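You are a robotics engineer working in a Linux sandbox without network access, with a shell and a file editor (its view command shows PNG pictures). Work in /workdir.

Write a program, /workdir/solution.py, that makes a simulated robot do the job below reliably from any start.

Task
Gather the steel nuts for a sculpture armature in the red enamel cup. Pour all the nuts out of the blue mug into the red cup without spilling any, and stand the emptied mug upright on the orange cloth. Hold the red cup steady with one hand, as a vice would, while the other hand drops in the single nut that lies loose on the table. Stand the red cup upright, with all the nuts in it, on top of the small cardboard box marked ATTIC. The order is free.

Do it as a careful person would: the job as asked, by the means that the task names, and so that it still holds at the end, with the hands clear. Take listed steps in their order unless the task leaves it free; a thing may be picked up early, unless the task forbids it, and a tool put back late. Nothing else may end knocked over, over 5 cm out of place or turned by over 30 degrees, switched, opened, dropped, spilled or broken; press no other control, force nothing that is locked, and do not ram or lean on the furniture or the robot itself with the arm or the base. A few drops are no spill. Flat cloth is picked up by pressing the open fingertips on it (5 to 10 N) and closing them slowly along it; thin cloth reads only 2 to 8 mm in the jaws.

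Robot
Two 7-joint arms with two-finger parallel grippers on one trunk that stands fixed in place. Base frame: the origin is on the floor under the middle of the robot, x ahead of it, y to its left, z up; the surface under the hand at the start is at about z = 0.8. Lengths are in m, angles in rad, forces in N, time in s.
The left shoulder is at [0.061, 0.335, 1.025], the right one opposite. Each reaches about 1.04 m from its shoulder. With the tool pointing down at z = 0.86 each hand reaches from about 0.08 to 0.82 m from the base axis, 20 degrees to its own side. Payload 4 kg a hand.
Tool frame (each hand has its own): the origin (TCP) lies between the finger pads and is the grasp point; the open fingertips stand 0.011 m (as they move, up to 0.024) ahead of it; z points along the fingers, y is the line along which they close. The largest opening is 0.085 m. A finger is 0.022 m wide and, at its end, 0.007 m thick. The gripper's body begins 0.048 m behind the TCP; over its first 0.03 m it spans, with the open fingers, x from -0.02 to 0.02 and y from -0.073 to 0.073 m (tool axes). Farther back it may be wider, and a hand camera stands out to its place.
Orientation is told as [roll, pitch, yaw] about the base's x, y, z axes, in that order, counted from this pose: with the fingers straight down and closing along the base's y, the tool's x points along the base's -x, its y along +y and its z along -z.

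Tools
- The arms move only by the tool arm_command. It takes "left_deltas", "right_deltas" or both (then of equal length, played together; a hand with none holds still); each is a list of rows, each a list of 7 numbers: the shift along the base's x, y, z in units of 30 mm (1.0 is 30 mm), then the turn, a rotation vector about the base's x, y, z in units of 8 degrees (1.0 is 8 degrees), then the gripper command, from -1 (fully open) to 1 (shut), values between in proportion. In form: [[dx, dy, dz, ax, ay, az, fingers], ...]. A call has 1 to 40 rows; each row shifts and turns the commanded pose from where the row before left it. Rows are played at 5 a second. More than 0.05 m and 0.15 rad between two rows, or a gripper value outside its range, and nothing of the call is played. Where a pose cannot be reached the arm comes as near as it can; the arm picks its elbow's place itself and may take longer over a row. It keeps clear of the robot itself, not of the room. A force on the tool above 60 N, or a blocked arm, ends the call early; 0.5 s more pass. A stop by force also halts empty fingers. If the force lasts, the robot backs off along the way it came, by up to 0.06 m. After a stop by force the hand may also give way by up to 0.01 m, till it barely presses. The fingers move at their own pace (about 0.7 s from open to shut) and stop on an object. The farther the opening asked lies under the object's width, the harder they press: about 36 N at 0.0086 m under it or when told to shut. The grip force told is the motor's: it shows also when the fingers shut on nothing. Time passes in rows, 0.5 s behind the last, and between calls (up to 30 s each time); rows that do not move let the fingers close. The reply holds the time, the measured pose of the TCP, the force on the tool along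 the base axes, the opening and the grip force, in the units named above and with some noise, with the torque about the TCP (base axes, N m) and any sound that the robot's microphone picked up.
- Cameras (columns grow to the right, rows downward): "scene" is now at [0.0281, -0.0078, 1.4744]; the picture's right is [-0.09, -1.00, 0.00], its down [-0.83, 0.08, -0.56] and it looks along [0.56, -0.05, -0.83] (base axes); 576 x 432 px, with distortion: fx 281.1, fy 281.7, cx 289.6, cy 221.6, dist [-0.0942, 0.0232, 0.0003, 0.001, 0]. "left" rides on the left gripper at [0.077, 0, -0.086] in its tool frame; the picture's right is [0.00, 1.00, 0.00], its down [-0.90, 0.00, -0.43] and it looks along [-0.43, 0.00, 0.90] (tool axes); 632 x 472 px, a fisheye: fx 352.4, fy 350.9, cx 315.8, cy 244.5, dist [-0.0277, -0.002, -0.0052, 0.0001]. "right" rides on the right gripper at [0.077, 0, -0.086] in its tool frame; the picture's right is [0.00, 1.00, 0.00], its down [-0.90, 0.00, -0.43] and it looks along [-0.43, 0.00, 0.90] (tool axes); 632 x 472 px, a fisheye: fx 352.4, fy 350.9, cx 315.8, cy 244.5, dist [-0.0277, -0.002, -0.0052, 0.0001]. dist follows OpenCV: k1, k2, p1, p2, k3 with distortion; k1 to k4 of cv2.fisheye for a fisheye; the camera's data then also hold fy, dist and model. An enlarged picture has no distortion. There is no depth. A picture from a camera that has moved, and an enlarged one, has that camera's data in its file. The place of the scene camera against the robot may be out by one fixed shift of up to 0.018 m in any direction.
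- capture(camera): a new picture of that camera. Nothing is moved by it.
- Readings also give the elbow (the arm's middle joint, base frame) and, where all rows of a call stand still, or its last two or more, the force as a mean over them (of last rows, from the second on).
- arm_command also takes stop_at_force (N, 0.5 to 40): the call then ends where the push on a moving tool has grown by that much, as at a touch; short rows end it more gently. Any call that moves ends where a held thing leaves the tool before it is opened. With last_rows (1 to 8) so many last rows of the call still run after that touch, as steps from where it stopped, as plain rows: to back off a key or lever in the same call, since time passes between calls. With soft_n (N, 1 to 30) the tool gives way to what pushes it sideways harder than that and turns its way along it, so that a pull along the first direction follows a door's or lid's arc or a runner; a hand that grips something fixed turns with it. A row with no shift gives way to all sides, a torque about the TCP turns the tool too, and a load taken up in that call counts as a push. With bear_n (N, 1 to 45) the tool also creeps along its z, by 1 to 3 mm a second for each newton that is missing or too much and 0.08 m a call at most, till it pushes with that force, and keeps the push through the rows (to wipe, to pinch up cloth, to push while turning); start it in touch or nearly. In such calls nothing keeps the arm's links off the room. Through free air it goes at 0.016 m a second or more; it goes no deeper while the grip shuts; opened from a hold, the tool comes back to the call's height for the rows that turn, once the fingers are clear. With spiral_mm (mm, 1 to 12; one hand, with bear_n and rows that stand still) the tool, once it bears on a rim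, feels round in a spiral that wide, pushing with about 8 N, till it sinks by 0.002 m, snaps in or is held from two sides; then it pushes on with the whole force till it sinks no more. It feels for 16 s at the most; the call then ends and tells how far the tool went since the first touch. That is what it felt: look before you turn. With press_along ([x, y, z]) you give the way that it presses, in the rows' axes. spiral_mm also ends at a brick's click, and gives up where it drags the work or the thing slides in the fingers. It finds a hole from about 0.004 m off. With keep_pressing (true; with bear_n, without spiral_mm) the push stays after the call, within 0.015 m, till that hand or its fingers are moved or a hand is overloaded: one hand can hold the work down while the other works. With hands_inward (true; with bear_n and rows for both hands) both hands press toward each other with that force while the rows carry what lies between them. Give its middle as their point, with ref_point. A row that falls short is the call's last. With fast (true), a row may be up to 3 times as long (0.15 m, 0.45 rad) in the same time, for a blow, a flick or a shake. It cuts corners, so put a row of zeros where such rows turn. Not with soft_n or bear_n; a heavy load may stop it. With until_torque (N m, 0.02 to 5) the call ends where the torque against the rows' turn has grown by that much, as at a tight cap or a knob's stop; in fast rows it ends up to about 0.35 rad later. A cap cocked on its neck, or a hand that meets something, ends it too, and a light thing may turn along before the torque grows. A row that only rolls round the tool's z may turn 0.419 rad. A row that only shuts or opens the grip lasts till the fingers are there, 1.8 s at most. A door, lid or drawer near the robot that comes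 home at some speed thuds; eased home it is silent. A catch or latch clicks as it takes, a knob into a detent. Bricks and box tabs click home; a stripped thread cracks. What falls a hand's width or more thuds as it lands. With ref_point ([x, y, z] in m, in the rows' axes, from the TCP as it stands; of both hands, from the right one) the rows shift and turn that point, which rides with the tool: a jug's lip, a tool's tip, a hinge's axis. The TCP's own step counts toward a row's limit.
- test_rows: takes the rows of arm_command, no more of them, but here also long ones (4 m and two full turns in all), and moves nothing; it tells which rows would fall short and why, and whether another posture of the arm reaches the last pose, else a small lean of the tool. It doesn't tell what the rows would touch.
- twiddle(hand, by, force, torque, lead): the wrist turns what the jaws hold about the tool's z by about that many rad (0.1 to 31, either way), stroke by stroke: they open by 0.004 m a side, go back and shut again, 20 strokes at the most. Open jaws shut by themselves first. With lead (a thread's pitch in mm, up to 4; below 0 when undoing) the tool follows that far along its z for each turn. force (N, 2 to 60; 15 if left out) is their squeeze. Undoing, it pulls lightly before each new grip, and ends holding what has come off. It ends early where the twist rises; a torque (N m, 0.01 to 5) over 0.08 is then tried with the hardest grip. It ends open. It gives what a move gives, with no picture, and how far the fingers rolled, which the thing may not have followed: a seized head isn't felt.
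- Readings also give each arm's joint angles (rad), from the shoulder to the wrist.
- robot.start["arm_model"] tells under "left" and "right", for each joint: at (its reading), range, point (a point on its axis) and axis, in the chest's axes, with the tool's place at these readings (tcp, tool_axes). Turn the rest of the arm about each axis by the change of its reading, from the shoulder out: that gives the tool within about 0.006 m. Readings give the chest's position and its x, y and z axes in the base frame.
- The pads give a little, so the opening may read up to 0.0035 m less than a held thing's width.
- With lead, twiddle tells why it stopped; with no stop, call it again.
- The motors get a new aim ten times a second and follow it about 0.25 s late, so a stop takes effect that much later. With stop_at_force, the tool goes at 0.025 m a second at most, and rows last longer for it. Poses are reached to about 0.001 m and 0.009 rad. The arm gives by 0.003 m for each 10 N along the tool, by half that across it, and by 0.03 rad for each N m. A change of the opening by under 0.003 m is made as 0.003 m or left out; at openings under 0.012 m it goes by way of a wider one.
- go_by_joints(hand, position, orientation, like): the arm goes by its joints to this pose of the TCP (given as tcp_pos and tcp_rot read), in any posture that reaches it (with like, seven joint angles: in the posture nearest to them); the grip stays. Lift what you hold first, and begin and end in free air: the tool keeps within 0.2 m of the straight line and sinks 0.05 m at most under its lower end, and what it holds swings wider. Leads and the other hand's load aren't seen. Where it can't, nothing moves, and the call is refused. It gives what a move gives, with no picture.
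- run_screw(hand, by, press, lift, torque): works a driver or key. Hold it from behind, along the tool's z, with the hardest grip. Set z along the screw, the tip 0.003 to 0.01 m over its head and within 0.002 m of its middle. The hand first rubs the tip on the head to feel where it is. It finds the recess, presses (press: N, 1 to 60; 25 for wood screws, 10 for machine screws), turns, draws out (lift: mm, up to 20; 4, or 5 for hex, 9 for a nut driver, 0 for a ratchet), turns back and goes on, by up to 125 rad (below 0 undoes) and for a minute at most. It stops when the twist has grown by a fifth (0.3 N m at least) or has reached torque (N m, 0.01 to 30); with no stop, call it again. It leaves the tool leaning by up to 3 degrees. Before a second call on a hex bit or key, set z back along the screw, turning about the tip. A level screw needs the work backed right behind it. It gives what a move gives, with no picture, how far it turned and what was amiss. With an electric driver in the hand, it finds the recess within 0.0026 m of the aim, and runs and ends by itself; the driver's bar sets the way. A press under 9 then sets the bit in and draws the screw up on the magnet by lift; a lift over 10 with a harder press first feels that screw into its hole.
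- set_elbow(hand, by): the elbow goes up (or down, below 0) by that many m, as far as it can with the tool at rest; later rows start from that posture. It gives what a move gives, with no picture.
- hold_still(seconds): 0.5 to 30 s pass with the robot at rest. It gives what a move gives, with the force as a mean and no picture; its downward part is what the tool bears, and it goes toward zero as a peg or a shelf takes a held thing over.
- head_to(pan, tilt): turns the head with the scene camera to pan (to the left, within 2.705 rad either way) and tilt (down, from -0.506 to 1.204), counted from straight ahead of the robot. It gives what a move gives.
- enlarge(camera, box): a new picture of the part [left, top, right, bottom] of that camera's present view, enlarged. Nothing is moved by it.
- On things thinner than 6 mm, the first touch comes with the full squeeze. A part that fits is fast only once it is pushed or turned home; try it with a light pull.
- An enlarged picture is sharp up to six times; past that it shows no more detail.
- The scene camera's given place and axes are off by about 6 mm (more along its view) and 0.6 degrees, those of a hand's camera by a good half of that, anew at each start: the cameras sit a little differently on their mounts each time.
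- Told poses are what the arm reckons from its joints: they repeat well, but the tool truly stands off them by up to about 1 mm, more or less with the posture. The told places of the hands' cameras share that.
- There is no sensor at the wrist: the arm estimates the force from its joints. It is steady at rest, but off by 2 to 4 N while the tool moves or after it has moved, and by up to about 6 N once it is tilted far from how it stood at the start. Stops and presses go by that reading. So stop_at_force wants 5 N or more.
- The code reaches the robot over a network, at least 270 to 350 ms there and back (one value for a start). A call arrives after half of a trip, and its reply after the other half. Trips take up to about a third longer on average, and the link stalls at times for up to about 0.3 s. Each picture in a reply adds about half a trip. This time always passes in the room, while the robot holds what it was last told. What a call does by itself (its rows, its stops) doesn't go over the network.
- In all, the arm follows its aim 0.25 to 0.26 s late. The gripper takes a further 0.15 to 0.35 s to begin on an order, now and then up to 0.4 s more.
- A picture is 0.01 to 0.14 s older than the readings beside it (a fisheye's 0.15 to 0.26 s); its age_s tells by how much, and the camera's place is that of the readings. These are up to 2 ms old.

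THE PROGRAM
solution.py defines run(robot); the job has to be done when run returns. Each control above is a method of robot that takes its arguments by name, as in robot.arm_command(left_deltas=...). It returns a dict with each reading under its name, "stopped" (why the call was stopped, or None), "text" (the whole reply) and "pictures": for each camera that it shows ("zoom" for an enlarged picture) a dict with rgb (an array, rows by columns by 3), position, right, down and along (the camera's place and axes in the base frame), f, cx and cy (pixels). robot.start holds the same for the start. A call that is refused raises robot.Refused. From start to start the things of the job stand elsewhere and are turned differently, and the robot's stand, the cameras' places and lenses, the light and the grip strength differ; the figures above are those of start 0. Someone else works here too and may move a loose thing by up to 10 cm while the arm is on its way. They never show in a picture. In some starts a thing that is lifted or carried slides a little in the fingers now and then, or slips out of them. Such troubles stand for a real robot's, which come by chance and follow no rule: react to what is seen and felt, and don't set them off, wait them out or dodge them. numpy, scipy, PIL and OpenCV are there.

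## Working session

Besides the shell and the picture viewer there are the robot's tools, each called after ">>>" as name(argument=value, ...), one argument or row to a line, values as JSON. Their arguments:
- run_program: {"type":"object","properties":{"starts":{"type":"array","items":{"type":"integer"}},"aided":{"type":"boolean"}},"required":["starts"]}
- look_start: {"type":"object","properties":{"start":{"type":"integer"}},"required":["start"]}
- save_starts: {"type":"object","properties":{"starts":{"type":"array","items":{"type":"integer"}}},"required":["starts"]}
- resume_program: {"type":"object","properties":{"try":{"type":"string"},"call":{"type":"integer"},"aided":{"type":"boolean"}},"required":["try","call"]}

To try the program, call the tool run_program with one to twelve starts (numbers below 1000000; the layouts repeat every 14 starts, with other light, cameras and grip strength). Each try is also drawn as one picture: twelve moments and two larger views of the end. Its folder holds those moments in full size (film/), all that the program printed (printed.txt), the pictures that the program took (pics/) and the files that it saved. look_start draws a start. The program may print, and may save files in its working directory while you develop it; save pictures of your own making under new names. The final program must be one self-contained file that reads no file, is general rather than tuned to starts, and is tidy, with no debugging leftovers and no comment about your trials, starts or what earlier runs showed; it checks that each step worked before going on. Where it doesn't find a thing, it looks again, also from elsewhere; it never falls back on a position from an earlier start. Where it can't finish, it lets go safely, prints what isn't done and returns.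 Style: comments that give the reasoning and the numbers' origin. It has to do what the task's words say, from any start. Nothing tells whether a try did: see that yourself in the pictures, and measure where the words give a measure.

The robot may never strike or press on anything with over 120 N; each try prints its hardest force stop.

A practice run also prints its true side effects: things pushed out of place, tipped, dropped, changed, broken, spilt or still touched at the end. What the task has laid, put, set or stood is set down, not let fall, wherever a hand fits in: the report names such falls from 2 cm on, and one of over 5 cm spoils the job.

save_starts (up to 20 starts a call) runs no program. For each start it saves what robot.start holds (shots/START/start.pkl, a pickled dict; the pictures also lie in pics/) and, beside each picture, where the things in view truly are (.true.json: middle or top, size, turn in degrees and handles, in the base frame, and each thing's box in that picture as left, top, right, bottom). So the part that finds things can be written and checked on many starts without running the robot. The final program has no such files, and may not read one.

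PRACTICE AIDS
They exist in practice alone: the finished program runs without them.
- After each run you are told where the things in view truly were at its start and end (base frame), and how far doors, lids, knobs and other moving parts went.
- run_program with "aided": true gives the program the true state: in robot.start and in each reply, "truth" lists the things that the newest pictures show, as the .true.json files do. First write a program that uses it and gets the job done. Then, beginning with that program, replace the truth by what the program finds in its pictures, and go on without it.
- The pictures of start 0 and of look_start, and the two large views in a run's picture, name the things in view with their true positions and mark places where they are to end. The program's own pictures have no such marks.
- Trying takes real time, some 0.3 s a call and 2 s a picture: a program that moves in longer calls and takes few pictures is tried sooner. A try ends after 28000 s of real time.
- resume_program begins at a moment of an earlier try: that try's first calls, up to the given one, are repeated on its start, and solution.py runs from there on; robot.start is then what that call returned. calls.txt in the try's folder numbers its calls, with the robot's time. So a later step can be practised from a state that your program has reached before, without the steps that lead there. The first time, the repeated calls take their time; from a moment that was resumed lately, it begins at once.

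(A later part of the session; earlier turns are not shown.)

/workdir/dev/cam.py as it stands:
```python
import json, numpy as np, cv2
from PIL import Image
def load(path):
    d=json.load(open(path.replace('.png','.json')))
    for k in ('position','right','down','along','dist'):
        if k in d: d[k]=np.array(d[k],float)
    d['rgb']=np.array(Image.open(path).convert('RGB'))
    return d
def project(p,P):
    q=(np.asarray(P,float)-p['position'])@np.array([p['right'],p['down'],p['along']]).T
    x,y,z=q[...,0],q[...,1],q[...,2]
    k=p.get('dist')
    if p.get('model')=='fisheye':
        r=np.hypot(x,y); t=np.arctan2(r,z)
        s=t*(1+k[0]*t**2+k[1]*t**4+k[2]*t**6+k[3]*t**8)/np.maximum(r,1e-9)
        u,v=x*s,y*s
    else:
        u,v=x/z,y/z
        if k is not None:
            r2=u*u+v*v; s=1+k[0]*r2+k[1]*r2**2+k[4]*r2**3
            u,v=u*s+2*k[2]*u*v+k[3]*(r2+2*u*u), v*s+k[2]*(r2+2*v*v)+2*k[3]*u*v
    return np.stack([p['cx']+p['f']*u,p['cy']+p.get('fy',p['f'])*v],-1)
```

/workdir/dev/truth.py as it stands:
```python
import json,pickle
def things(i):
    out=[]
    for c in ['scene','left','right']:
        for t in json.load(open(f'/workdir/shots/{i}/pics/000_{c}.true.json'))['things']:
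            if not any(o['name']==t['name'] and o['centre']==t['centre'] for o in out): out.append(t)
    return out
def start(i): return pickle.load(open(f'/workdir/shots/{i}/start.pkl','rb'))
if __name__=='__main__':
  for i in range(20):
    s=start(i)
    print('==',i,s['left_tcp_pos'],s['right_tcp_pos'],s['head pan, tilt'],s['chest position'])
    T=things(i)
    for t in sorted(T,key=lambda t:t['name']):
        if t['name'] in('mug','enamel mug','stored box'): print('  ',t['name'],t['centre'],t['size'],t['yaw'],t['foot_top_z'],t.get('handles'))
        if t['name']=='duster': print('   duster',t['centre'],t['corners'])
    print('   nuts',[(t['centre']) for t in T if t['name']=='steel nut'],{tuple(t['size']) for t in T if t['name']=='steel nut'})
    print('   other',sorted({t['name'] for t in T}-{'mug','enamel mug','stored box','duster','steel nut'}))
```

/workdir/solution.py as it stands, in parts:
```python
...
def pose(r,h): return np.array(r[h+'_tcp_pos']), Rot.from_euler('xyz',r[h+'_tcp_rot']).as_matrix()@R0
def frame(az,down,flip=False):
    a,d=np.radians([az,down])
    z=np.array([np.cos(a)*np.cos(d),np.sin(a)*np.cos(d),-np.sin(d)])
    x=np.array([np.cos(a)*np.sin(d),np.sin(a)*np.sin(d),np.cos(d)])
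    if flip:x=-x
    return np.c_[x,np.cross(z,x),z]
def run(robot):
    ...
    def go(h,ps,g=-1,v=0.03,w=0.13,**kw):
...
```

```bash
cd /workdir; grep -v "^left_\|^right_\|^chest\|^head\|joints allow" runs/003_start0/printed.txt | sed -e "s/'steel nut'/n/g; s/'enamel mug'/cup/g" | cut -c1-260 | head -48; ls runs/003_start0/pics | grep png | tr '\n' ' '
```

```text
left 7 t 2.9 err [-0.      0.0003  0.0001] [-0.002  0.002 -0.002] None [-0.579, 0.065, -0.658, 1.634, 0.038, 1.459, 3.061] F [-0.9, -1.3, 1.2] gap 0.0853 0.0 []
right 20 t 8.0 err [-0.0002  0.0008  0.0004] [ 0.002 -0.002 -0.007] None [-0.744, 0.836, -0.681, 2.224, -1.002, 0.763, 2.681] F [-0.3, -0.5, -1.3] gap 0.0853 0.1 []
    [('mug', [0.385, -0.032, 0.847], 0), (cup, [0.352, 0.095, 0.84], 0), (n, [0.385, -0.064, 0.811], 0), (n, [0.48, -0.06, 0.804], 0)]
right 4 t 10.3 err [-0.0002 -0.0002 -0.0009] [ 0.001 -0.001  0.005] None [-0.651, 0.939, -0.745, 2.239, -1.141, 0.606, 2.787] F [-0.1, -1.7, -1.6] gap 0.0853 0.0 []
    [('mug', [0.385, -0.032, 0.847], 0), (cup, [0.352, 0.095, 0.84], 0), (n, [0.385, -0.036, 0.811], 0), (n, [0.385, -0.064, 0.811], 0), (n, [0.48, -0.06, 0.804], 0)]
right 4 t 12.5 err [ 0.0002 -0.0006 -0.0003] [ 0.001 -0.002  0.005] None [-0.585, 1.035, -0.817, 2.243, -1.299, 0.471, 2.92] F [-0.2, -0.9, 0.4] gap 0.0853 0.0 []
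    [('mug', [0.385, -0.032, 0.847], 0), (cup, [0.352, 0.095, 0.84], 0), (n, [0.385, -0.036, 0.811], 0), (n, [0.385, -0.064, 0.811], 0), (n, [0.48, -0.06, 0.804], 0)]
right 1 t 15.2 err [ 0.     -0.0003  0.    ] [ 0.002  0.004 -0.004] None [-0.592, 1.042, -0.827, 2.251, -1.326, 0.459, 2.943] F [-0.4, -0.9, -0.3] gap 0.0772 36.0 []
    [('mug', [0.385, -0.032, 0.848], 0), (cup, [0.352, 0.095, 0.84], 0), (n, [0.385, -0.036, 0.812], 0), (n, [0.385, -0.064, 0.812], 0), (n, [0.48, -0.06, 0.804], 0)]
right 3 t 17.1 err [ 0.0003 -0.0001  0.0002] [-0.003  0.005  0.002] None [-0.592, 0.93, -0.834, 2.246, -1.26, 0.524, 2.793] F [-1.1, 0.4, -6.3] gap 0.0772 36.0 []
    [('mug', [0.385, -0.032, 0.878], 0), (cup, [0.352, 0.095, 0.84], 0), (n, [0.385, -0.036, 0.842], 0), (n, [0.385, -0.064, 0.842], 0), (n, [0.48, -0.06, 0.804], 0)]
right 20 t 22.4 err [0.0002 0.0001 0.0002] [0.008 0.    0.002] None [-0.216, 0.962, -1.126, 1.918, -0.386, 0.253, 2.812] F [0.1, -0.7, -5.1] gap 0.0772 35.8 []
    [('mug', [0.404, 0.139, 0.923], 60), (cup, [0.353, 0.116, 0.84], 0), (n, [0.429, 0.141, 0.893], 60), (n, [0.435, 0.123, 0.893], 60), (n, [0.48, -0.06, 0.804], 0)]
right 8 t 25.4 err [-0.0006  0.0004 -0.0007] [-0.    -0.004 -0.006] None [-0.279, 1.101, -1.253, 2.096, -0.012, -0.066, 2.857] F [0.9, 0.2, -4.4] gap 0.0772 35.9 []
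80
    [('mug', [0.392, 0.141, 0.926], 80), (cup, [0.353, 0.116, 0.84], 0), (n, [0.424, 0.149, 0.907], 81), (n, [0.432, 0.131, 0.906], 81), (n, [0.48, -0.06, 0.804], 0)]
right 6 t 28.0 err [ 0.0011 -0.0003  0.0001] [-0.005  0.001 -0.   ] None [-0.272, 1.126, -1.175, 2.234, 0.403, -0.36, 2.717] F [-1.2, 0.7, -4.1] gap 0.0772 36.5 []
95
    [('mug', [0.386, 0.137, 0.932], 95), (cup, [0.353, 0.116, 0.84], 0), (n, [0.422, 0.147, 0.921], 96), (n, [0.43, 0.129, 0.921], 96), (n, [0.48, -0.06, 0.804], 0)]
right 4 t 30.2 err [-0.0007  0.0002 -0.0006] [-0.     0.003  0.001] None [-0.213, 1.101, -1.028, 2.316, 0.611, -0.62, 2.693] F [-1.3, 0.3, -4.0] gap 0.0772 35.6 []
105
    [('mug', [0.378, 0.135, 0.939], 105), (cup, [0.353, 0.116, 0.84], 0), (n, [0.415, 0.145, 0.934], 106), (n, [0.423, 0.127, 0.934], 107), (n, [0.48, -0.06, 0.804], 0)]
right 3 t 32.1 err [0.0003 0.0005 0.0001] [-0.003 -0.004  0.001] None [-0.152, 1.089, -0.908, 2.36, 0.705, -0.808, 2.74] F [0.0, 0.0, -4.7] gap 0.0772 35.8 []
112
    [('mug', [0.375, 0.133, 0.943], 112), (cup, [0.353, 0.116, 0.84], 0), (n, [0.361, 0.109, 0.911], 149), (n, [0.362, 0.095, 0.819], 68), (n, [0.48, -0.06, 0.804], 0)]
time: 32.1
right 3 t 34.6 err [-0.0001 -0.0002  0.0001] [ 0.002  0.005 -0.001] None [-0.082, 1.101, -0.778, 2.395, 0.791, -1.004, 2.803] F [-0.6, 0.4, -4.0] gap 0.0772 35.6 []
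119
    [('mug', [0.369, 0.13, 0.947], 119), (cup, [0.353, 0.116, 0.84], 0), (n, [0.347, 0.119, 0.808], 180), (n, [0.327, 0.122, 0.814], 90), (n, [0.48, -0.06, 0.804], 0)]
right 3 t 36.6 err [ 0.0005 -0.0009 -0.0004] [ 0.006 -0.004  0.002] None [-0.007, 1.131, -0.642, 2.409, 0.885, -1.194, 2.89] F [0.2, 0.1, -4.0] gap 0.0772 35.8 []
126
    [('mug', [0.364, 0.127, 0.949], 126), (cup, [0.353, 0.116, 0.84], 0), (n, [0.347, 0.119, 0.808], 180), (n, [0.327, 0.122, 0.814], 90), (n, [0.48, -0.06, 0.804], 0)]
right 3 t 38.6 err [0.0004 0.0009 0.    ] [-0.003  0.002  0.002] None [0.075, 1.155, -0.525, 2.416, 0.944, -1.358, 2.976] F [-1.2, -0.6, -4.0] gap 0.0772 36.4 []
133
    [('mug', [0.358, 0.125, 0.952], 133), (cup, [0.353, 0.116, 0.84], 0), (n, [0.347, 0.119, 0.808], 180), (n, [0.327, 0.122, 0.814], 90), (n, [0.48, -0.06, 0.804], 0)]
right 3 t 40.7 err [-0.0013 -0.0003  0.0001] [ 0.001 -0.004 -0.   ] None [0.185, 1.194, -0.368, 2.409, 1.023, -1.573, 3.063] F [-1.5, 0.1, -5.0] gap 0.0772 35.1 []
140
    [('mug', [0.35, 0.121, 0.953], 140), (cup, [0.353, 0.116, 0.84], 0), (n, [0.347, 0.119, 0.808], 180), (n, [0.327, 0.122, 0.814], 90), (n, [0.48, -0.06, 0.804], 0)]
time: 40.7
right 22 t 47.3 err [ 0.0008  0.0001 -0.0001] [-0.001 -0.002  0.001] None [-0.288, 1.527, -1.511, 1.55, 0.513, 0.812, 1.21] F [-0.5, -1.2, -3.4] gap 0.0772 35.4 []
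right 21 t 50.0 err [-0.1948  0.0711  0.074 ] [0.005 0.003 0.631] None [-0.454, 0.742, -1.103, 2.527, 0.106, -0.726, 0.689] F [-0.6, 0.3, -3.7] gap 0.0772 36.2 []
    [('mug', [0.442, -0.009, 0.943], 0), (cup, [0.353, 0.116, 0.84], 0), (n, [0.347, 0.119, 0.808], 180), (n, [0.327, 0.122, 0.814], 90), (n, [0.48, -0.06, 0.804], 0)]
right 59 t 63.3 err [-0.0189  0.0079  0.0097] [ 0.001 -0.001  0.059] stopped in row 15 (right hand): the force on the tool changed by as much as was asked; the commanded pose now lies on the row's line, as far along as the tool got [-0.141, 1.018, -0.789, 2.28
time: 63.3
stopped in row 15 (right hand): the force on the tool changed by as much as was asked; the commanded pose now lies on the row's line, as far along as the tool got
right 1 t 64.8 err [-0.001   0.0002 -0.0023] [-0.     0.002 -0.   ] None [-0.138, 1.023, -0.787, 2.283, -0.225, -1.189, 0.707] F [0.5, 1.6, 0.9] gap 0.0853 0.1 []
right 7 t 67.0 err [ 0.0003 -0.0002  0.0011] [-0.001 -0.     0.   ] None [-0.358, 0.517, -1.026, 2.433, -0.461, -0.869, 0.642] F [0.8, 1.2, 0.1] gap 0.0853 0.0 []
    [('mug', [0.626, -0.082, 0.848], 0), (cup, [0.353, 0.116, 0.84], 0), (n, [0.347, 0.119, 0.808], 180), (n, [0.327, 0.122, 0.814], 90), (n, [0.48, -0.06, 0.804], 0)]
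000_left.png 000_right.png 000_scene.png 004_right.png 006_right.png 008_right.png 011_right.png 013_right.png 016_right.png 018_right.png 021_right.png 023_right.png 025_right.png 026_zoom.png 029_right.png 031_right.png 034_right.png 036_right.png 037_zoom.png 041_right.png 048_right.png 049_left.png 
```

View /workdir/runs/003_start0/film.png

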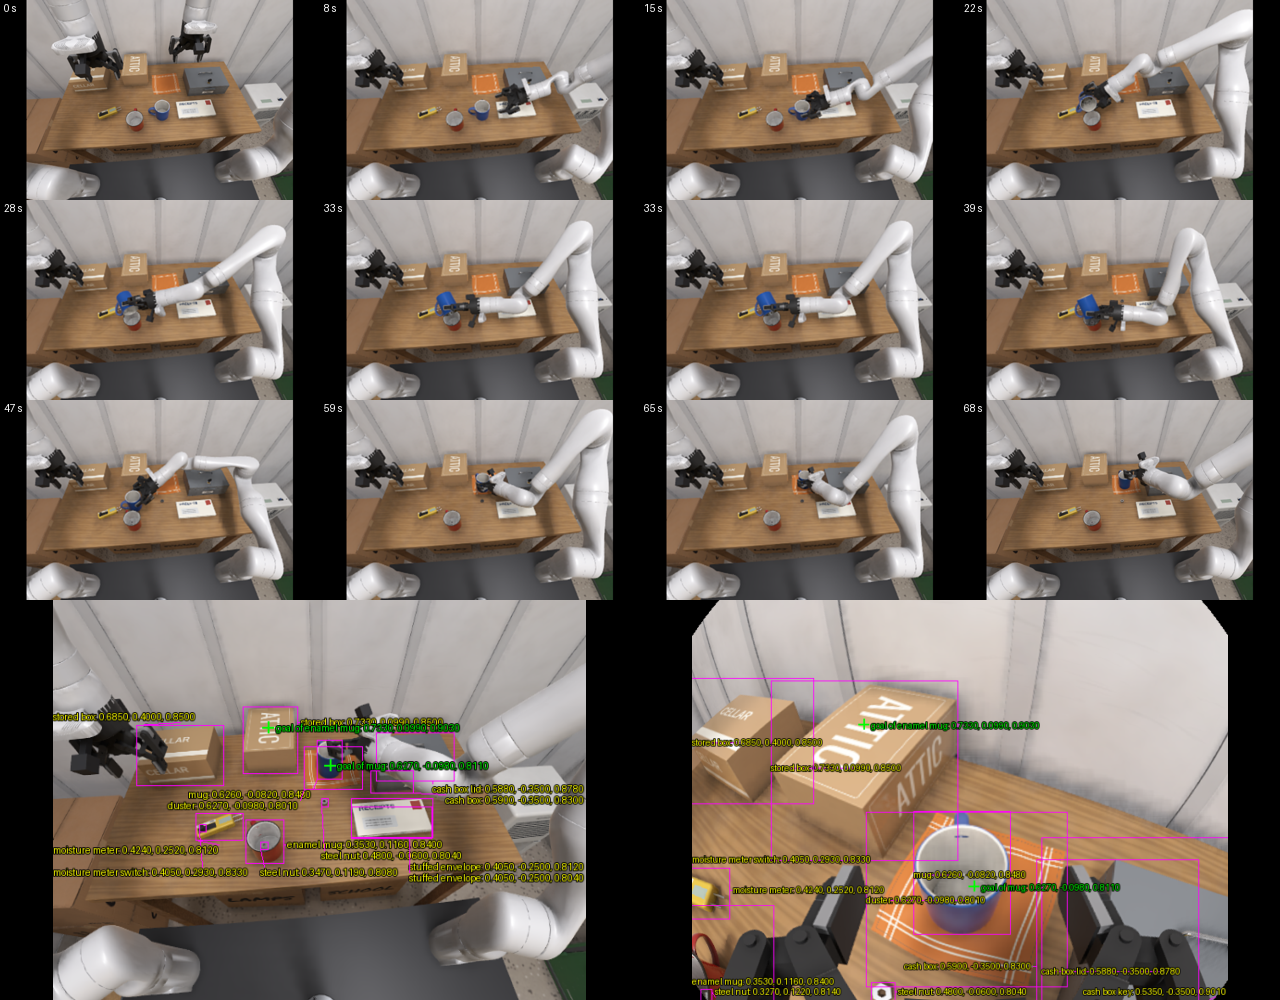

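```bash
cd /workdir; cp solution.py dev/exp_pour.py; cat > dev/t2.py <<'E'
import sys,re; sys.path.insert(0,'dev')
import numpy as np, truth
from scipy.spatial.transform import Rotation as Rot
import exp_pour
s=truth.start(0); s['truth']=truth.things(0)
class Arm:
    def __init__(s,m,chest):
        s.at=np.array(m['at']); s.pt=np.array(m['point'])+chest; s.ax=np.array(m['axis']); s.ax/=np.linalg.norm(s.ax,axis=1)[:,None]
        s.p=np.array(m['tcp'])+chest; s.R=np.array(m['tool_axes']).T; s.lim=np.array(m['range'])
    def fk(s,q):
        R=np.eye(3);t=np.zeros(3);P=[];A=[]
        for j in range(7):
            P.append(R@s.pt[j]+t);A.append(R@s.ax[j])
            R=R@Rot.from_rotvec(s.ax[j]*(q[j]-s.at[j])).as_matrix(); t=P[-1]-R@s.pt[j]
        p=R@s.p+t; P=np.array(P);A=np.array(A)
        return p,R@s.R,np.vstack([np.cross(A,p-P).T,A.T]),P
    def step(s,q,p,R,W):
        for _ in range(6):
            a,B,J,P=s.fk(q); e=np.r_[p-a,Rot.from_matrix(R@B.T).as_rotvec()]
            q=q+W*(J.T@np.linalg.solve((J*W)@J.T+1e-4*np.eye(6),e))
            q=np.clip(q,s.lim[:,0],s.lim[:,1])
        return q
real=[eval(re.search(r'(\[[^\]]*\]) F ',l).group(1)) for l in open('runs/003_start0/printed.txt') if l.startswith('right ') and ' F ' in l]
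class Fake:
    def __init__(f,W,resync):
        f.start=s; f.arm=Arm(s['arm_model']['right'],np.array(s['chest position'])); f.q=np.array(s['right_joint angles']); f.r=dict(s); f.k=0; f.W=W; f.resync=resync
        f.p,f.R=exp_pour.pose(s,'right')
    def capture(f,**k): return {'truth':[]}
    def enlarge(f,**k): pass
    def arm_command(f,right_deltas=None,**k):
        if right_deltas is None: return f.r
        for row in right_deltas:
            row=np.array(row)
            for _ in range(2):
                f.p=f.p+row[:3]*.015; f.R=Rot.from_rotvec(np.radians(row[3:6]*4)).as_matrix()@f.R
                f.q=f.arm.step(f.q,f.p,f.R,f.W)
        f.r['right_tcp_pos']=f.p; f.r['right_tcp_rot']=Rot.from_matrix(f.R@exp_pour.R0).as_euler('xyz')
        if f.k<16: sys.stderr.write(f'{np.round(f.q,2)} {np.round(f.q-real[f.k],2)}\n')
        if f.resync and f.k<len(real): f.q=np.array(real[f.k])
        f.k+=1
        return f.r
import io,contextlib
with contextlib.redirect_stdout(io.StringIO()):
    exp_pour.run(Fake(np.ones(7),False)); sys.stderr.write('\n')
    exp_pour.run(Fake(np.ones(7),True))
E
python3 dev/t2.py
```

```text
[-0.56  0.75 -0.42  2.22 -1.11  0.94  2.8 ] [ 0.18 -0.09  0.26 -0.   -0.11  0.18  0.12]
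[-0.47  0.83 -0.48  2.25 -1.28  0.82  2.91] [ 0.18 -0.11  0.27  0.01 -0.14  0.22  0.13]
[-0.39  0.9  -0.52  2.25 -1.44  0.74  3.02] [ 0.19 -0.14  0.3   0.01 -0.14  0.27  0.1 ]
[-0.39  0.9  -0.52  2.25 -1.44  0.74  3.02] [ 0.2  -0.14  0.31  0.   -0.11  0.28  0.08]
[-0.4   0.8  -0.54  2.26 -1.39  0.77  2.91] [ 0.19 -0.13  0.3   0.01 -0.13  0.25  0.12]
[-0.18  0.9  -1.04  1.92 -0.67  0.3   3.05] [ 0.04 -0.06  0.09  0.   -0.28  0.05  0.24]
[-0.29  1.11 -1.26  2.09 -0.21 -0.05  3.05] [-0.01  0.01 -0.01 -0.01 -0.19  0.02  0.2 ]
[-0.3   1.22 -1.27  2.24  0.11 -0.34  3.05] [-0.03  0.09 -0.09  0.   -0.29  0.02  0.34]
[-0.28  1.25 -1.2   2.32  0.33 -0.53  3.05] [-0.07  0.15 -0.17 -0.   -0.28  0.09  0.36]
[-0.25  1.26 -1.11  2.36  0.49 -0.67  3.05] [-0.1   0.17 -0.21 -0.   -0.22  0.13  0.31]
[-0.21  1.26 -1.    2.39  0.64 -0.84  3.05] [-0.12  0.16 -0.22 -0.   -0.15  0.17  0.25]
[-0.13  1.24 -0.84  2.41  0.8  -1.03  3.05] [-0.12  0.11 -0.2   0.   -0.09  0.17  0.16]
[-0.02  1.22 -0.65  2.41  0.93 -1.26  3.05] [-0.09  0.07 -0.12 -0.   -0.02  0.1   0.08]
[ 0.15  1.2  -0.41  2.4   1.02 -1.53  3.05] [-0.04  0.01 -0.04 -0.    0.    0.05 -0.01]
[ 0.12  0.94 -0.35  1.57  2.14 -1.09 -0.79] [ 0.41 -0.59  1.16  0.02  1.63 -1.9  -2.  ]
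[ 0.16  0.78 -0.35  2.25 -0.19 -1.02  0.3 ] [ 0.62  0.04  0.75 -0.28 -0.3  -0.3  -0.39]

[-0.56  0.75 -0.42  2.22 -1.11  0.94  2.8 ] [ 0.18 -0.09  0.26 -0.   -0.11  0.18  0.12]
[-0.65  0.94 -0.75  2.24 -1.15  0.6   2.79] [ 0.   -0.   -0.    0.   -0.01 -0.    0.01]
[-0.59  1.04 -0.82  2.25 -1.32  0.47  2.94] [-0.    0.   -0.    0.01 -0.02 -0.    0.02]
[-0.59  1.04 -0.82  2.25 -1.32  0.46  2.93] [ 0.   -0.    0.   -0.    0.01  0.   -0.01]
[-0.6   0.94 -0.84  2.25 -1.27  0.52  2.81] [-0.    0.01 -0.    0.   -0.01 -0.01  0.02]
[-0.18  0.9  -1.04  1.92 -0.66  0.3   3.05] [ 0.04 -0.06  0.09  0.   -0.28  0.05  0.24]
[-0.29  1.11 -1.26  2.09 -0.2  -0.05  3.05] [-0.01  0.01 -0.01 -0.01 -0.19  0.02  0.19]
[-0.3   1.2  -1.25  2.24  0.16 -0.34  3.01] [-0.02  0.08 -0.08  0.   -0.25  0.02  0.29]
[-0.25  1.17 -1.11  2.32  0.49 -0.57  2.85] [-0.04  0.07 -0.08  0.   -0.12  0.05  0.16]
[-0.19  1.14 -0.97  2.36  0.65 -0.77  2.82] [-0.03  0.05 -0.06  0.   -0.05  0.04  0.08]
[-0.13  1.15 -0.85  2.39  0.75 -0.95  2.88] [-0.05  0.05 -0.07 -0.   -0.04  0.06  0.08]
[-0.06  1.17 -0.73  2.41  0.84 -1.12  2.96] [-0.05  0.04 -0.09  0.   -0.04  0.07  0.07]
[ 0.01  1.2  -0.61  2.41  0.94 -1.29  3.04] [-0.06  0.04 -0.08 -0.   -0.01  0.07  0.06]
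[ 0.15  1.2  -0.41  2.4   1.02 -1.53  3.05] [-0.03  0.01 -0.04 -0.    0.    0.04 -0.01]
[ 0.14  0.93 -0.32  1.57  2.11 -1.11 -0.78] [ 0.43 -0.59  1.2   0.02  1.6  -1.92 -1.99]
[-0.13  0.94 -0.78  2.24 -0.32 -1.12  0.69] [ 0.33  0.2   0.32 -0.29 -0.42 -0.39  0.  ]
```

```bash
cd /workdir; cat > dev/t3.py <<'E'
import sys; sys.path.insert(0,'dev')
from cam import *
import truth
def rect(p,z,c,half,res):
    g=np.arange(-half,half,res); X,Y=np.meshgrid(c[0]-g,c[1]-g,indexing='ij')
    uv=project(p,np.stack([X,Y,np.full_like(X,z)],-1)).astype(np.float32)
    return cv2.remap(p['rgb'],uv[...,0],uv[...,1],cv2.INTER_CUBIC)
a=[]
for i,c in [(4,'left'),(4,'scene'),(0,'left'),(1,'scene')]:
    b=[t for t in truth.things(i) if t['name']=='stored box'][0]
    im=rect(truth.start(i)['pictures'][c],0.9,b['centre'],.14,.0007)
    M=cv2.getRotationMatrix2D((200,200),-(b['yaw']+90),1); a.append(cv2.warpAffine(im,M,(400,400)))
p=load('runs/003_start0/pics/049_left.png'); b=[]
b.append(rect(p,0.9,[.685,.4],.14,.0007))
p=load('runs/003_start0/pics/048_right.png')
im=rect(p,0.9,[.733,.099],.14,.0007); M=cv2.getRotationMatrix2D((200,200),-(179+90),1); b.append(cv2.warpAffine(im,M,(400,400)))
b.append(rect(truth.start(15)['pictures']['scene'],.9,[.73,.46],.14,.0007))
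b.append(rect(truth.start(4)['pictures']['left'],.9,[.628,.45],.14,.0007))
Image.fromarray(np.vstack([np.hstack(a),np.hstack([x[:400,:400] for x in b])])).save('dev/m.png')
# chroma
for i in range(0,20,2):
    T=truth.things(i); s=truth.start(i)
    bx=[t for t in T if t['name']=='stored box'][0]; cl=[t for t in T if t['name']=='duster'][0]
    for c in ['scene','left']:
        p=s['pictures'][c]
        def col(P):
            uv=project(p,P).round().astype(int); ok=(uv[:,0]>=0)&(uv[:,0]<p['rgb'].shape[1])&(uv[:,1]>=0)&(uv[:,1]<p['rgb'].shape[0])
            v=p['rgb'][uv[ok,1],uv[ok,0]].astype(float); v=v[v.max(1)>60]
            return np.median(np.log(v+1),0) if len(v) else np.zeros(3)
        rg=np.random.default_rng(0); U=rg.uniform(-1,1,(400,3))
        w=col(U*[.12,.3,0]+[cl['centre'][0]-.2,.05,.8]); t=col(U*[.07,.07,0]+[*bx['centre'][:2],.9]); k=col(U*[.05,.05,0]+cl['centre'])
        f=lambda v:np.round([v[0]-v[1],v[1]-v[2],v[1]],2)
        print(i,c,'wood',f(w),'top-wood',f(t-w),'cloth-wood',f(k-w))
E
python3 dev/t3.py
```

```text
0 scene wood [0.28 0.4  4.65] top-wood [-0.07 -0.09  0.3 ] cloth-wood [ 0.29  0.33 -0.17]
0 left wood [0.2  0.32 5.08] top-wood [-0.06 -0.08  0.23] cloth-wood [-0.17 -0.06 -0.15]
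2 scene wood [0.28 0.4  4.58] top-wood [-0.06 -0.07  0.3 ] cloth-wood [ 0.3   0.33 -0.06]
2 left wood [0.27 0.37 4.76] top-wood [-0.07 -0.06  0.24] cloth-wood [ 0.23  0.28 -0.15]
4 scene wood [0.28 0.31 4.54] top-wood [-0.09 -0.06  0.44] cloth-wood [ 0.27  0.28 -0.1 ]
4 left wood [0.23 0.33 4.93] top-wood [-0.08 -0.09  0.38] cloth-wood [ 0.23  0.26 -0.14]
6 scene wood [0.15 0.28 4.62] top-wood [-0.05 -0.05  0.34] cloth-wood [ 0.32  0.32 -0.15]
6 left wood [0.19 0.31 4.84] top-wood [-0.05 -0.04  0.28] cloth-wood [ 0.3   0.32 -0.14]
8 scene wood [0.27 0.42 4.53] top-wood [-0.06 -0.09  0.33] cloth-wood [ 0.31  0.3  -0.18]
8 left wood [0.24 0.39 4.83] top-wood [-0.07 -0.08  0.3 ] cloth-wood [-0.22 -0.34 -0.08]
10 scene wood [0.3  0.44 4.53] top-wood [-0.08 -0.1   0.32] cloth-wood [ 0.29  0.34 -0.23]
10 left wood [0.25 0.39 4.88] top-wood [-0.07 -0.08  0.25] cloth-wood [ 0.28  0.29 -0.27]
12 scene wood [0.28 0.4  4.73] top-wood [-0.08 -0.07  0.3 ] cloth-wood [ 0.29  0.33 -0.22]
12 left wood [0.24 0.37 4.85] top-wood [-0.05 -0.06  0.29] cloth-wood [ 0.26  0.33 -0.16]
14 scene wood [0.25 0.35 4.66] top-wood [-0.08 -0.08  0.29] cloth-wood [ 0.3   0.32 -0.23]
14 left wood [0.27 0.38 4.74] top-wood [-0.07 -0.06  0.26] cloth-wood [ 0.28  0.35 -0.16]
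16 scene wood [0.3  0.42 4.63] top-wood [-0.09 -0.08  0.3 ] cloth-wood [ 0.29  0.31 -0.19]
16 left wood [0.22 0.36 4.88] top-wood [-0.06 -0.05  0.3 ] cloth-wood [ 0.27  0.26 -0.15]
18 scene wood [0.26 0.37 4.56] top-wood [-0.08 -0.06  0.43] cloth-wood [ 0.28  0.31 -0.08]
18 left wood [0.29 0.42 4.65] top-wood [-0.08 -0.1   0.39] cloth-wood [ 0.19  0.28 -0.08]
```

View /workdir/dev/m.png

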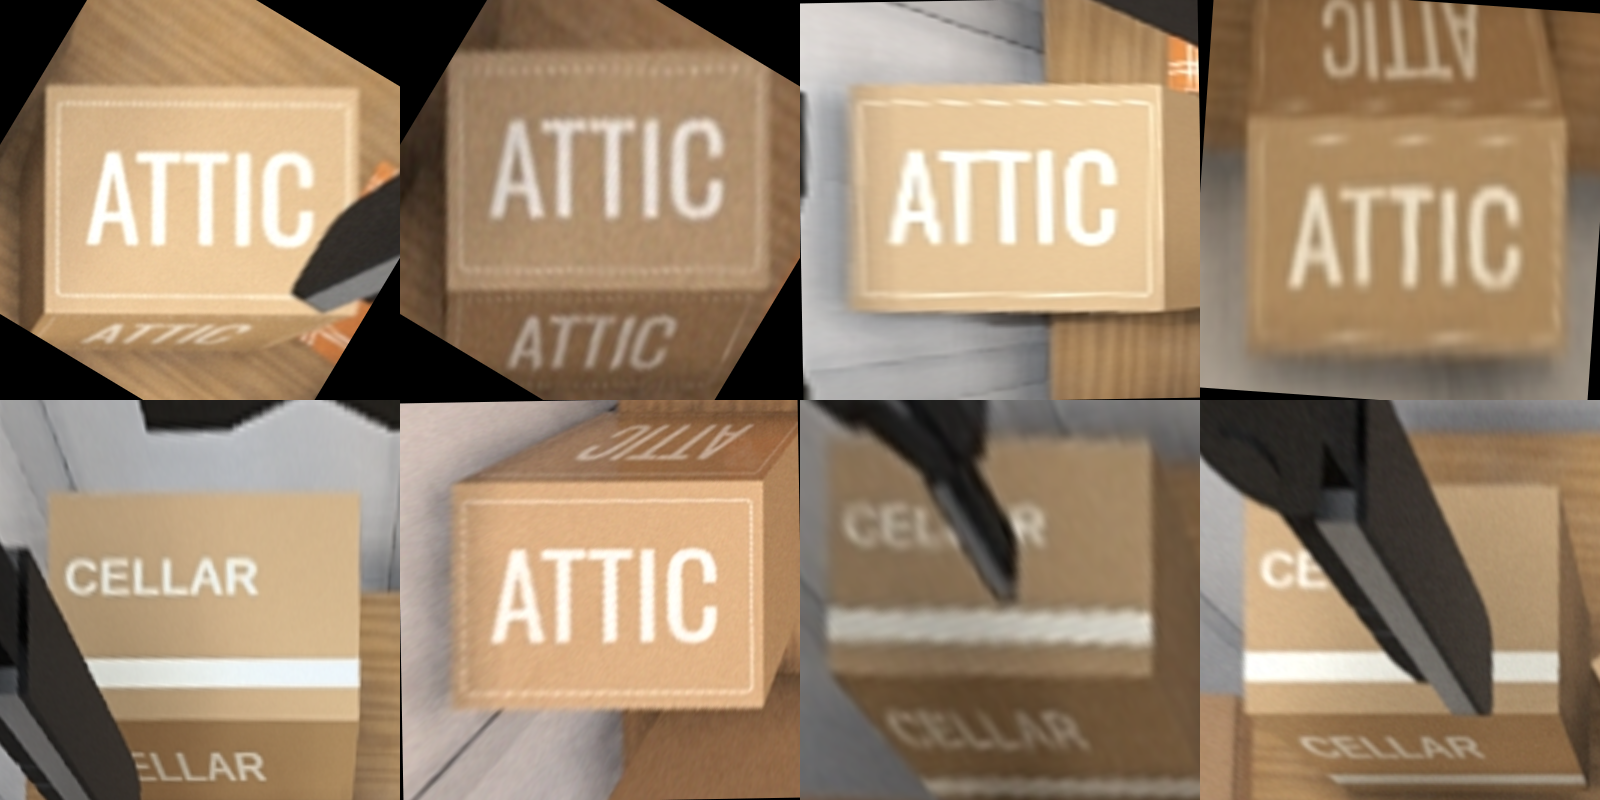

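```bash
mkdir -p /workdir/src; cd /workdir; cat > src/a_head.py <<'E'
"""Gather the steel nuts in the red enamel cup and stand it on the ATTIC box.

The steps, each checked in the pictures and repeated if it did not work:
  1. One hand grips the blue mug across its body, pours it into the red cup
     and stands it on the orange cloth.
  2. One hand picks up the loose nut; the other clamps the cup's rim while the
     nut is let go inside the cup.
  3. One hand carries the cup by its rim onto the box marked ATTIC.

Every grip and path is chosen from many candidates by its clearance to what the
cameras saw and by how far it keeps the arm from its joint limits.

Units are m, N and s. Angles are in degrees, except joint angles and rotation
vectors (rad). Poses are 4 x 4 matrices in the base frame.
"""
from dataclasses import dataclass, field
from itertools import product

import cv2
import numpy as np
from scipy import ndimage, optimize
from scipy.spatial.transform import Rotation

TABLE = 0.80                    # height of the table top
BOX_SIZE = (0.22, 0.16, 0.10)   # both small cardboard boxes
BOX_TOP = TABLE + BOX_SIZE[2]
CLOTH_SIDE = 0.177
NUT_FLATS, NUT_HEIGHT = 0.019, 0.009    # an M12 nut
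FULL_OPENING = 0.085
HANDS = ("left", "right")


@dataclass(frozen=True)
class Kind:
    """Size and colour of a vessel that is white inside."""
    name: str
    colour: str
    radius: float        # outside, at the rim
    white_radius: float  # where the white inside meets the coloured or black rim
    height: float
    handle_reach: float  # from the axis to the far side of the handle


MUG = Kind("blue mug", "blue", 0.039, 0.0372, 0.095, 0.077)
CUP = Kind("red cup", "red", 0.043, 0.0400, 0.080, 0.075)


class Setback(Exception):
    """A step did not go as meant; the hands are put in order and it is tried again."""


# ---------------------------------------------------------------- geometry

def turned(vectors):
    """Rotation matrices for rotation vectors, of any leading shape."""
    vectors = np.asarray(vectors, float)
    return Rotation.from_rotvec(vectors.reshape(-1, 3)).as_matrix().reshape(vectors.shape + (3,))


def turn_between(start, end):
    """Rotation vectors (base axes) that take the poses start to the poses end."""
    change = end[..., :3, :3] @ np.swapaxes(start[..., :3, :3], -1, -2)
    vectors = Rotation.from_matrix(change.reshape(-1, 3, 3), assume_valid=True).as_rotvec() \
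        if False else Rotation.from_matrix(change.reshape(-1, 3, 3)).as_rotvec()
    return vectors.reshape(change.shape[:-1])


def shift(x=0.0, y=0.0, z=0.0):
    pose = np.eye(4)
    pose[:3, 3] = x, y, z
    return pose


def yaw(angle):
    c, s = np.cos(np.radians(angle)), np.sin(np.radians(angle))
    return np.array([[c, -s, 0, 0], [s, c, 0, 0], [0, 0, 1, 0], [0, 0, 0, 1]])


def pitch(angle):
    c, s = np.cos(np.radians(angle)), np.sin(np.radians(angle))
    return np.array([[c, 0, s, 0], [0, 1, 0, 0], [-s, 0, c, 0], [0, 0, 0, 1]])


def pointing(azimuth, dip, camera_above=True):
    """A tool that points toward azimuth, dip below level, its jaws closing level."""
    return yaw(azimuth) @ pitch(90 + dip) @ yaw(180 if camera_above else 0)


def wrapped(angle):
    return (np.asarray(angle) + 180) % 360 - 180


def heading(vector):
    return float(np.degrees(np.arctan2(vector[1], vector[0])))


def circle(radius, count):
    """Points on a level circle round the origin."""
    angles = np.arange(count) * 2 * np.pi / count
    return radius * np.c_[np.cos(angles), np.sin(angles), np.zeros(count)]


def apply(poses, points):
    """The points (n, 3) carried by each of the poses (..., 4, 4)."""
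    return points @ np.swapaxes(poses[..., :3, :3], -1, -2) + poses[..., None, :3, 3]


def blend(start, end, share):
    """Poses a share of the way from start to end, as the arm's rows would go."""
    pose = start + share * (end - start)
    pose[..., :3, :3] = turned(share * turn_between(start, end)) @ start[..., :3, :3]
    return pose


def subdivided(paths):
    """Paths (count, waypoints, 4, 4) in steps of at most 4 cm and 0.3 rad."""
    poses = [paths[:, 0]]
    for k in range(paths.shape[1] - 1):
        start, end = paths[:, k], paths[:, k + 1]
        steps = int(1 + max(np.linalg.norm(end[:, :3, 3] - start[:, :3, 3], axis=1).max() / 0.04,
                            np.linalg.norm(turn_between(start, end), axis=1).max() / 0.3))
        poses += [blend(start, end, (n + 1) / steps) for n in range(steps)]
    return np.stack(poses, axis=1)


# ---------------------------------------------------------------- the arms

class Arm:
    """Kinematics of one arm, for many postures at a time."""

    def __init__(self, model, chest):
        self.rest = np.array(model["at"])
        self.limits = np.array(model["range"]).T
        self.points = np.array(model["point"]) + chest
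        axes = np.array(model["axis"])
        self.axes = axes / np.linalg.norm(axes, axis=1, keepdims=True)
        self.tool = shift(*(np.array(model["tcp"]) + chest))
        self.tool[:3, :3] = Rotation.from_matrix(np.array(model["tool_axes"]).T).as_matrix()

    def chain(self, joints):
        """The tool's poses, and a point on and the direction of each joint's axis."""
        link = np.tile(np.eye(4), (len(joints), 1, 1))
        points, axes = [], []
        for j, (point, axis) in enumerate(zip(self.points, self.axes)):
            points.append(link[:, :3, :3] @ point + link[:, :3, 3])
            axes.append(link[:, :3, :3] @ axis)
            link[:, :3, :3] = link[:, :3, :3] @ turned(np.outer(joints[:, j] - self.rest[j], axis))
            link[:, :3, 3] = points[-1] - link[:, :3, :3] @ point
        return link @ self.tool, np.stack(points, axis=1), np.stack(axes, axis=1)

    def solve(self, joints, goals, rounds, free=np.ones(7)):
        """The least joint motion toward the goals, and whether they were reached."""
        for _ in range(rounds):
            tools, points, axes = self.chain(joints)
            error = np.c_[goals[:, :3, 3] - tools[:, :3, 3], turn_between(tools, goals)]
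            levers = np.cross(axes, tools[:, None, :3, 3] - points)
            effect = np.concatenate([levers, axes], axis=2) * free[:, None]
            damped = np.swapaxes(effect, 1, 2) @ effect + 1e-4 * np.eye(6)
            step = (effect @ np.linalg.solve(damped, error[..., None]))[..., 0]
            joints = joints + step / np.maximum(1, np.abs(step).max(axis=1, keepdims=True) / 0.5)
        return joints, np.linalg.norm(error[:, :3], axis=1) < 0.01

    def postures(self, goals):
        """Both wrist flips of an elbow-up posture for each goal: (2, count, 7)."""
        seed = np.r_[0.0, 0.5, -0.2, 1.6, 0.0, 1.0, 0.0]
        free = np.r_[1, 1, 0, 1, 1, 1, 1]   # the upper arm's roll is what swings the elbow out
        joints = self.solve(np.tile(seed, (len(goals), 1)), goals, 25, free)[0]
        flipped = joints * [1, 1, 1, 1, 1, -1, 1] + [0, 0, 0, 0, np.pi, 0, np.pi]
        both = np.stack([joints, self.solve(flipped, goals, 3, free)[0]])
        return (both + np.pi) % (2 * np.pi) - np.pi

    def follow(self, joints, paths):
        """Follow finely divided paths as the robot does, by the least joint motion.

        Gives the last postures, the ease, and the elbows and wrists on the way.
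        The ease (rad) is the least distance to a joint limit, to a stretched
        elbow or to a straight wrist, where the joints would have to whip round.
        """
        ease, links = np.full(len(paths), np.inf), []
        for k in range(paths.shape[1]):
            joints, reached = self.solve(joints, paths[:, k], 3)
            to_limit = np.minimum(joints - self.limits[0], self.limits[1] - joints).min(axis=1)
            to_straight = np.minimum(joints[:, 3] - 0.25, np.abs(joints[:, 5]) - 0.1)
            ease = np.minimum(ease, np.where(reached, np.minimum(to_limit, to_straight), -1))
            links.append(self.chain(joints)[1][:, [3, 5]])
        return joints, ease, np.stack(links, axis=1)


def fingertip(opening):
    """How far the tips stand ahead of the TCP: 11 mm when open, 24 mm when shut."""
    return 0.024 - 0.013 * (opening / FULL_OPENING) ** 2.5


def hand_balls(opening):
    """The hand and wrist as balls (x, y, z, radius) in the tool frame; fingers first."""
    half, tip = opening / 2, fingertip(opening)
    pairs = [(0, half + 0.003, tip - 0.010, 0.010),     # fingertip
             (0, half + 0.005, tip - 0.027, 0.012),     # root of the pad
             (0, half + 0.014, tip - 0.053, 0.019),     # knuckle
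             (0, 0.050, -0.072, 0.023),                 # outer link
             (0.056, 0.030, -0.160, 0.023)]             # white camera bar on the wrist
    singles = [(0, 0, -0.085, 0.037), (0, 0, -0.125, 0.044),              # gripper body
               (0.080, 0, -0.103, 0.028), (0.055, 0, -0.125, 0.020),      # hand camera, its bracket
               (0.056, 0, -0.160, 0.023), (0, 0, -0.170, 0.048),
               (0, 0, -0.215, 0.048), (0, 0, -0.260, 0.048), (0, 0, -0.310, 0.062)]
    return np.array([(x, side * y, z, r) for x, y, z, r in pairs for side in (1, -1)] + singles)


def carried(balls, pose):
    """Balls given in the frame pose, told in the frame that pose is told in."""
    return np.c_[apply(pose, balls[:, :3]), balls[:, 3]]


def forearm_balls(links):
    """Balls along the forearm, from the elbows and wrists (..., 2, 3)."""
    shares = np.linspace(0, 0.8, 5)[:, None]
    centres = links[..., :1, :] * (1 - shares) + links[..., 1:, :] * shares
    return centres, np.r_[0.065, 0.05, 0.05, 0.05, 0.05]


# ---------------------------------------------------------------- the things on the table

@dataclass
class Vessel:
    kind: Kind
    foot: np.ndarray    # middle of its base
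    handle: float       # azimuth of the handle

    @property
    def pose(self):
        """Origin in the middle of the base, x toward the handle."""
        return shift(*self.foot) @ yaw(self.handle)

    def handle_balls(self):
        """The handle's loop, in the vessel's own frame."""
        kind = self.kind
        angles = np.radians([-60, -30, 0, 30, 60])
        out = kind.radius + (kind.handle_reach - kind.radius - 0.007) * np.cos(angles)
        up = kind.height * (0.6 + 0.27 * np.sin(angles))
        return np.c_[out, np.zeros(5), up, np.full(5, 0.008)]

    def balls(self):
        """The whole outline, in the vessel's own frame."""
        rings = [circle(self.kind.radius - 0.002, 12) + [0, 0, z]
                 for z in np.linspace(0.002, self.kind.height - 0.002, 4)]
        return np.r_[np.c_[np.concatenate(rings), np.full(48, 0.002)], self.handle_balls()]


def column_distance(outside, top, points):
    """Distance to an upright solid, given the distance from its footprint."""
    return np.hypot(np.maximum(outside, 0), np.maximum(points[..., 2] - top, 0))


def ball_distance(balls, points):
    return np.min([np.linalg.norm(points - ball[:3], axis=-1) - ball[3] for ball in balls], axis=0)


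class Grid:
    """A level raster: rows run along x and columns along y."""

    def __init__(self, low, high, step):
        self.low, self.step = np.array(low, float), step
        self.shape = tuple(np.round((np.array(high) - self.low) / step).astype(int) + 1)

    @classmethod
    def around(cls, centre, half, step):
        return cls(centre[:2] - half, centre[:2] + half, step)

    def points(self, z):
        cells = np.moveaxis(np.indices(self.shape), 0, -1)
        return np.dstack([self.place(cells), np.full(self.shape, z)])

    def place(self, cells):
        return self.low + self.step * np.asarray(cells)

    def lookup(self, raster, points):
        cells = np.clip(np.round((points[..., :2] - self.low) / self.step).astype(int),
                        0, np.array(self.shape) - 1)
        return raster[cells[..., 0], cells[..., 1]]


WORKTOP = Grid((0.12, -0.62), (1.02, 0.66), 0.004)     # all that either hand can reach


@dataclass
class Room:
    """What the hands have to keep clear of."""
    vessels: dict = field(default_factory=dict)   # by kind
    boxes: dict = field(default_factory=dict)     # by label: the pose of the lid's middle
    clutter: list = field(default_factory=list)   # (top, distance from it on WORKTOP)

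    def clearance(self, points, radii, gripped=None, carrying=None, table=True):
        """Least gap between the balls (count, steps, n, 3) and the room, for each of count.

        Of the vessel being gripped only the handle counts; the one being carried is left out.
        """
        distances = [points[..., 2] - TABLE] if table else []
        distances += [column_distance(WORKTOP.lookup(raster, points), top, points)
                      for top, raster in self.clutter]
        for lid in self.boxes.values():
            local = np.abs((points - lid[:3, 3]) @ lid[:3, :2]) - np.array(BOX_SIZE[:2]) / 2
            outside = np.linalg.norm(np.maximum(local, 0), axis=-1)
            distances.append(column_distance(outside, BOX_TOP, points))
        for kind, vessel in self.vessels.items():
            if kind is not carrying:
                distances.append(ball_distance(carried(vessel.handle_balls(), vessel.pose), points))
            if kind is not carrying and kind is not gripped:
                outside = np.linalg.norm(points[..., :2] - vessel.foot[:2], axis=-1) - kind.radius
                distances.append(column_distance(outside, vessel.foot[2] + kind.height, points))
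        # The robot's neck is a pole on the base axis.
        distances.append(np.linalg.norm(points[..., :2], axis=-1) - 0.07)
        return (np.min(distances, axis=0) - radii).min(axis=(1, 2))


E
python3 - <<'E'
import re
s=open('/workdir/src/a_head.py').read()
s=s.replace('''    vectors = Rotation.from_matrix(change.reshape(-1, 3, 3), assume_valid=True).as_rotvec() \\
        if False else Rotation.from_matrix(change.reshape(-1, 3, 3)).as_rotvec()
    return vectors.reshape(change.shape[:-1])
''','''    return Rotation.from_matrix(change.reshape(-1, 3, 3)).as_rotvec().reshape(change.shape[:-1])
''')
open('/workdir/src/a_head.py','w').write(s)
E
cat > dev/t4.py <<'E'
import sys,time; sys.path[:0]=['dev','src']
from a_head import *
import truth
s=truth.start(0)
for h in HANDS:
    arm=Arm(s['arm_model'][h],np.array(s['chest position']))
    G=np.array([shift(x,y,1.0)@pointing(a,d,c) for x in(.3,.45,.6) for y in (-.1,.1) for a in range(0,360,30) for d in (25,60,90) for c in (0,1)])
    t=time.time(); Q=arm.postures(G); print(time.time()-t,len(G))
    for q in Q:
        T,P,A=arm.chain(q); e=np.linalg.norm(T[:,:3,3]-G[:,:3,3],axis=1); w=np.linalg.norm(apply(G,np.array([[0,0,-.31]]))[:,0]-arm.points[1],axis=1)
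        ok=(w>.26)&(w<.72); print(h,ok.sum(),(e[ok]<.002).sum(),(q[ok,3]>0).sum(),(np.abs(q[ok,0])<2).sum(), P[ok,3,2].min())
    t=time.time(); arm.solve(Q[0],G,10); print('iter',(time.time()-t)/10)
    t=time.time(); turn_between(G,G[::-1]); print('tb',(time.time()-t))
print(np.round(pointing(90,25),2)); print(np.round(pointing(0,90,False),2))
E
python3 dev/t4.py
```

```text
0.1542952060699463 432
left 328 328 328 328 1.1631348536198716
left 328 328 328 328 1.1631541861537622
iter 0.0032773256301879884
tb 0.0006577968597412109
0.0865938663482666 432
right 328 328 328 328 1.163203745597853
right 328 328 328 328 1.1631333665952348
iter 0.0029354333877563477
tb 0.0006165504455566406
[[-0.    1.    0.    0.  ]
 [ 0.42 -0.    0.91  0.  ]
 [ 0.91  0.   -0.42  0.  ]
 [ 0.    0.    0.    1.  ]]
[[-1.  0.  0.  0.]
 [ 0.  1.  0.  0.]
 [-0.  0. -1.  0.]
 [ 0.  0.  0.  1.]]
```

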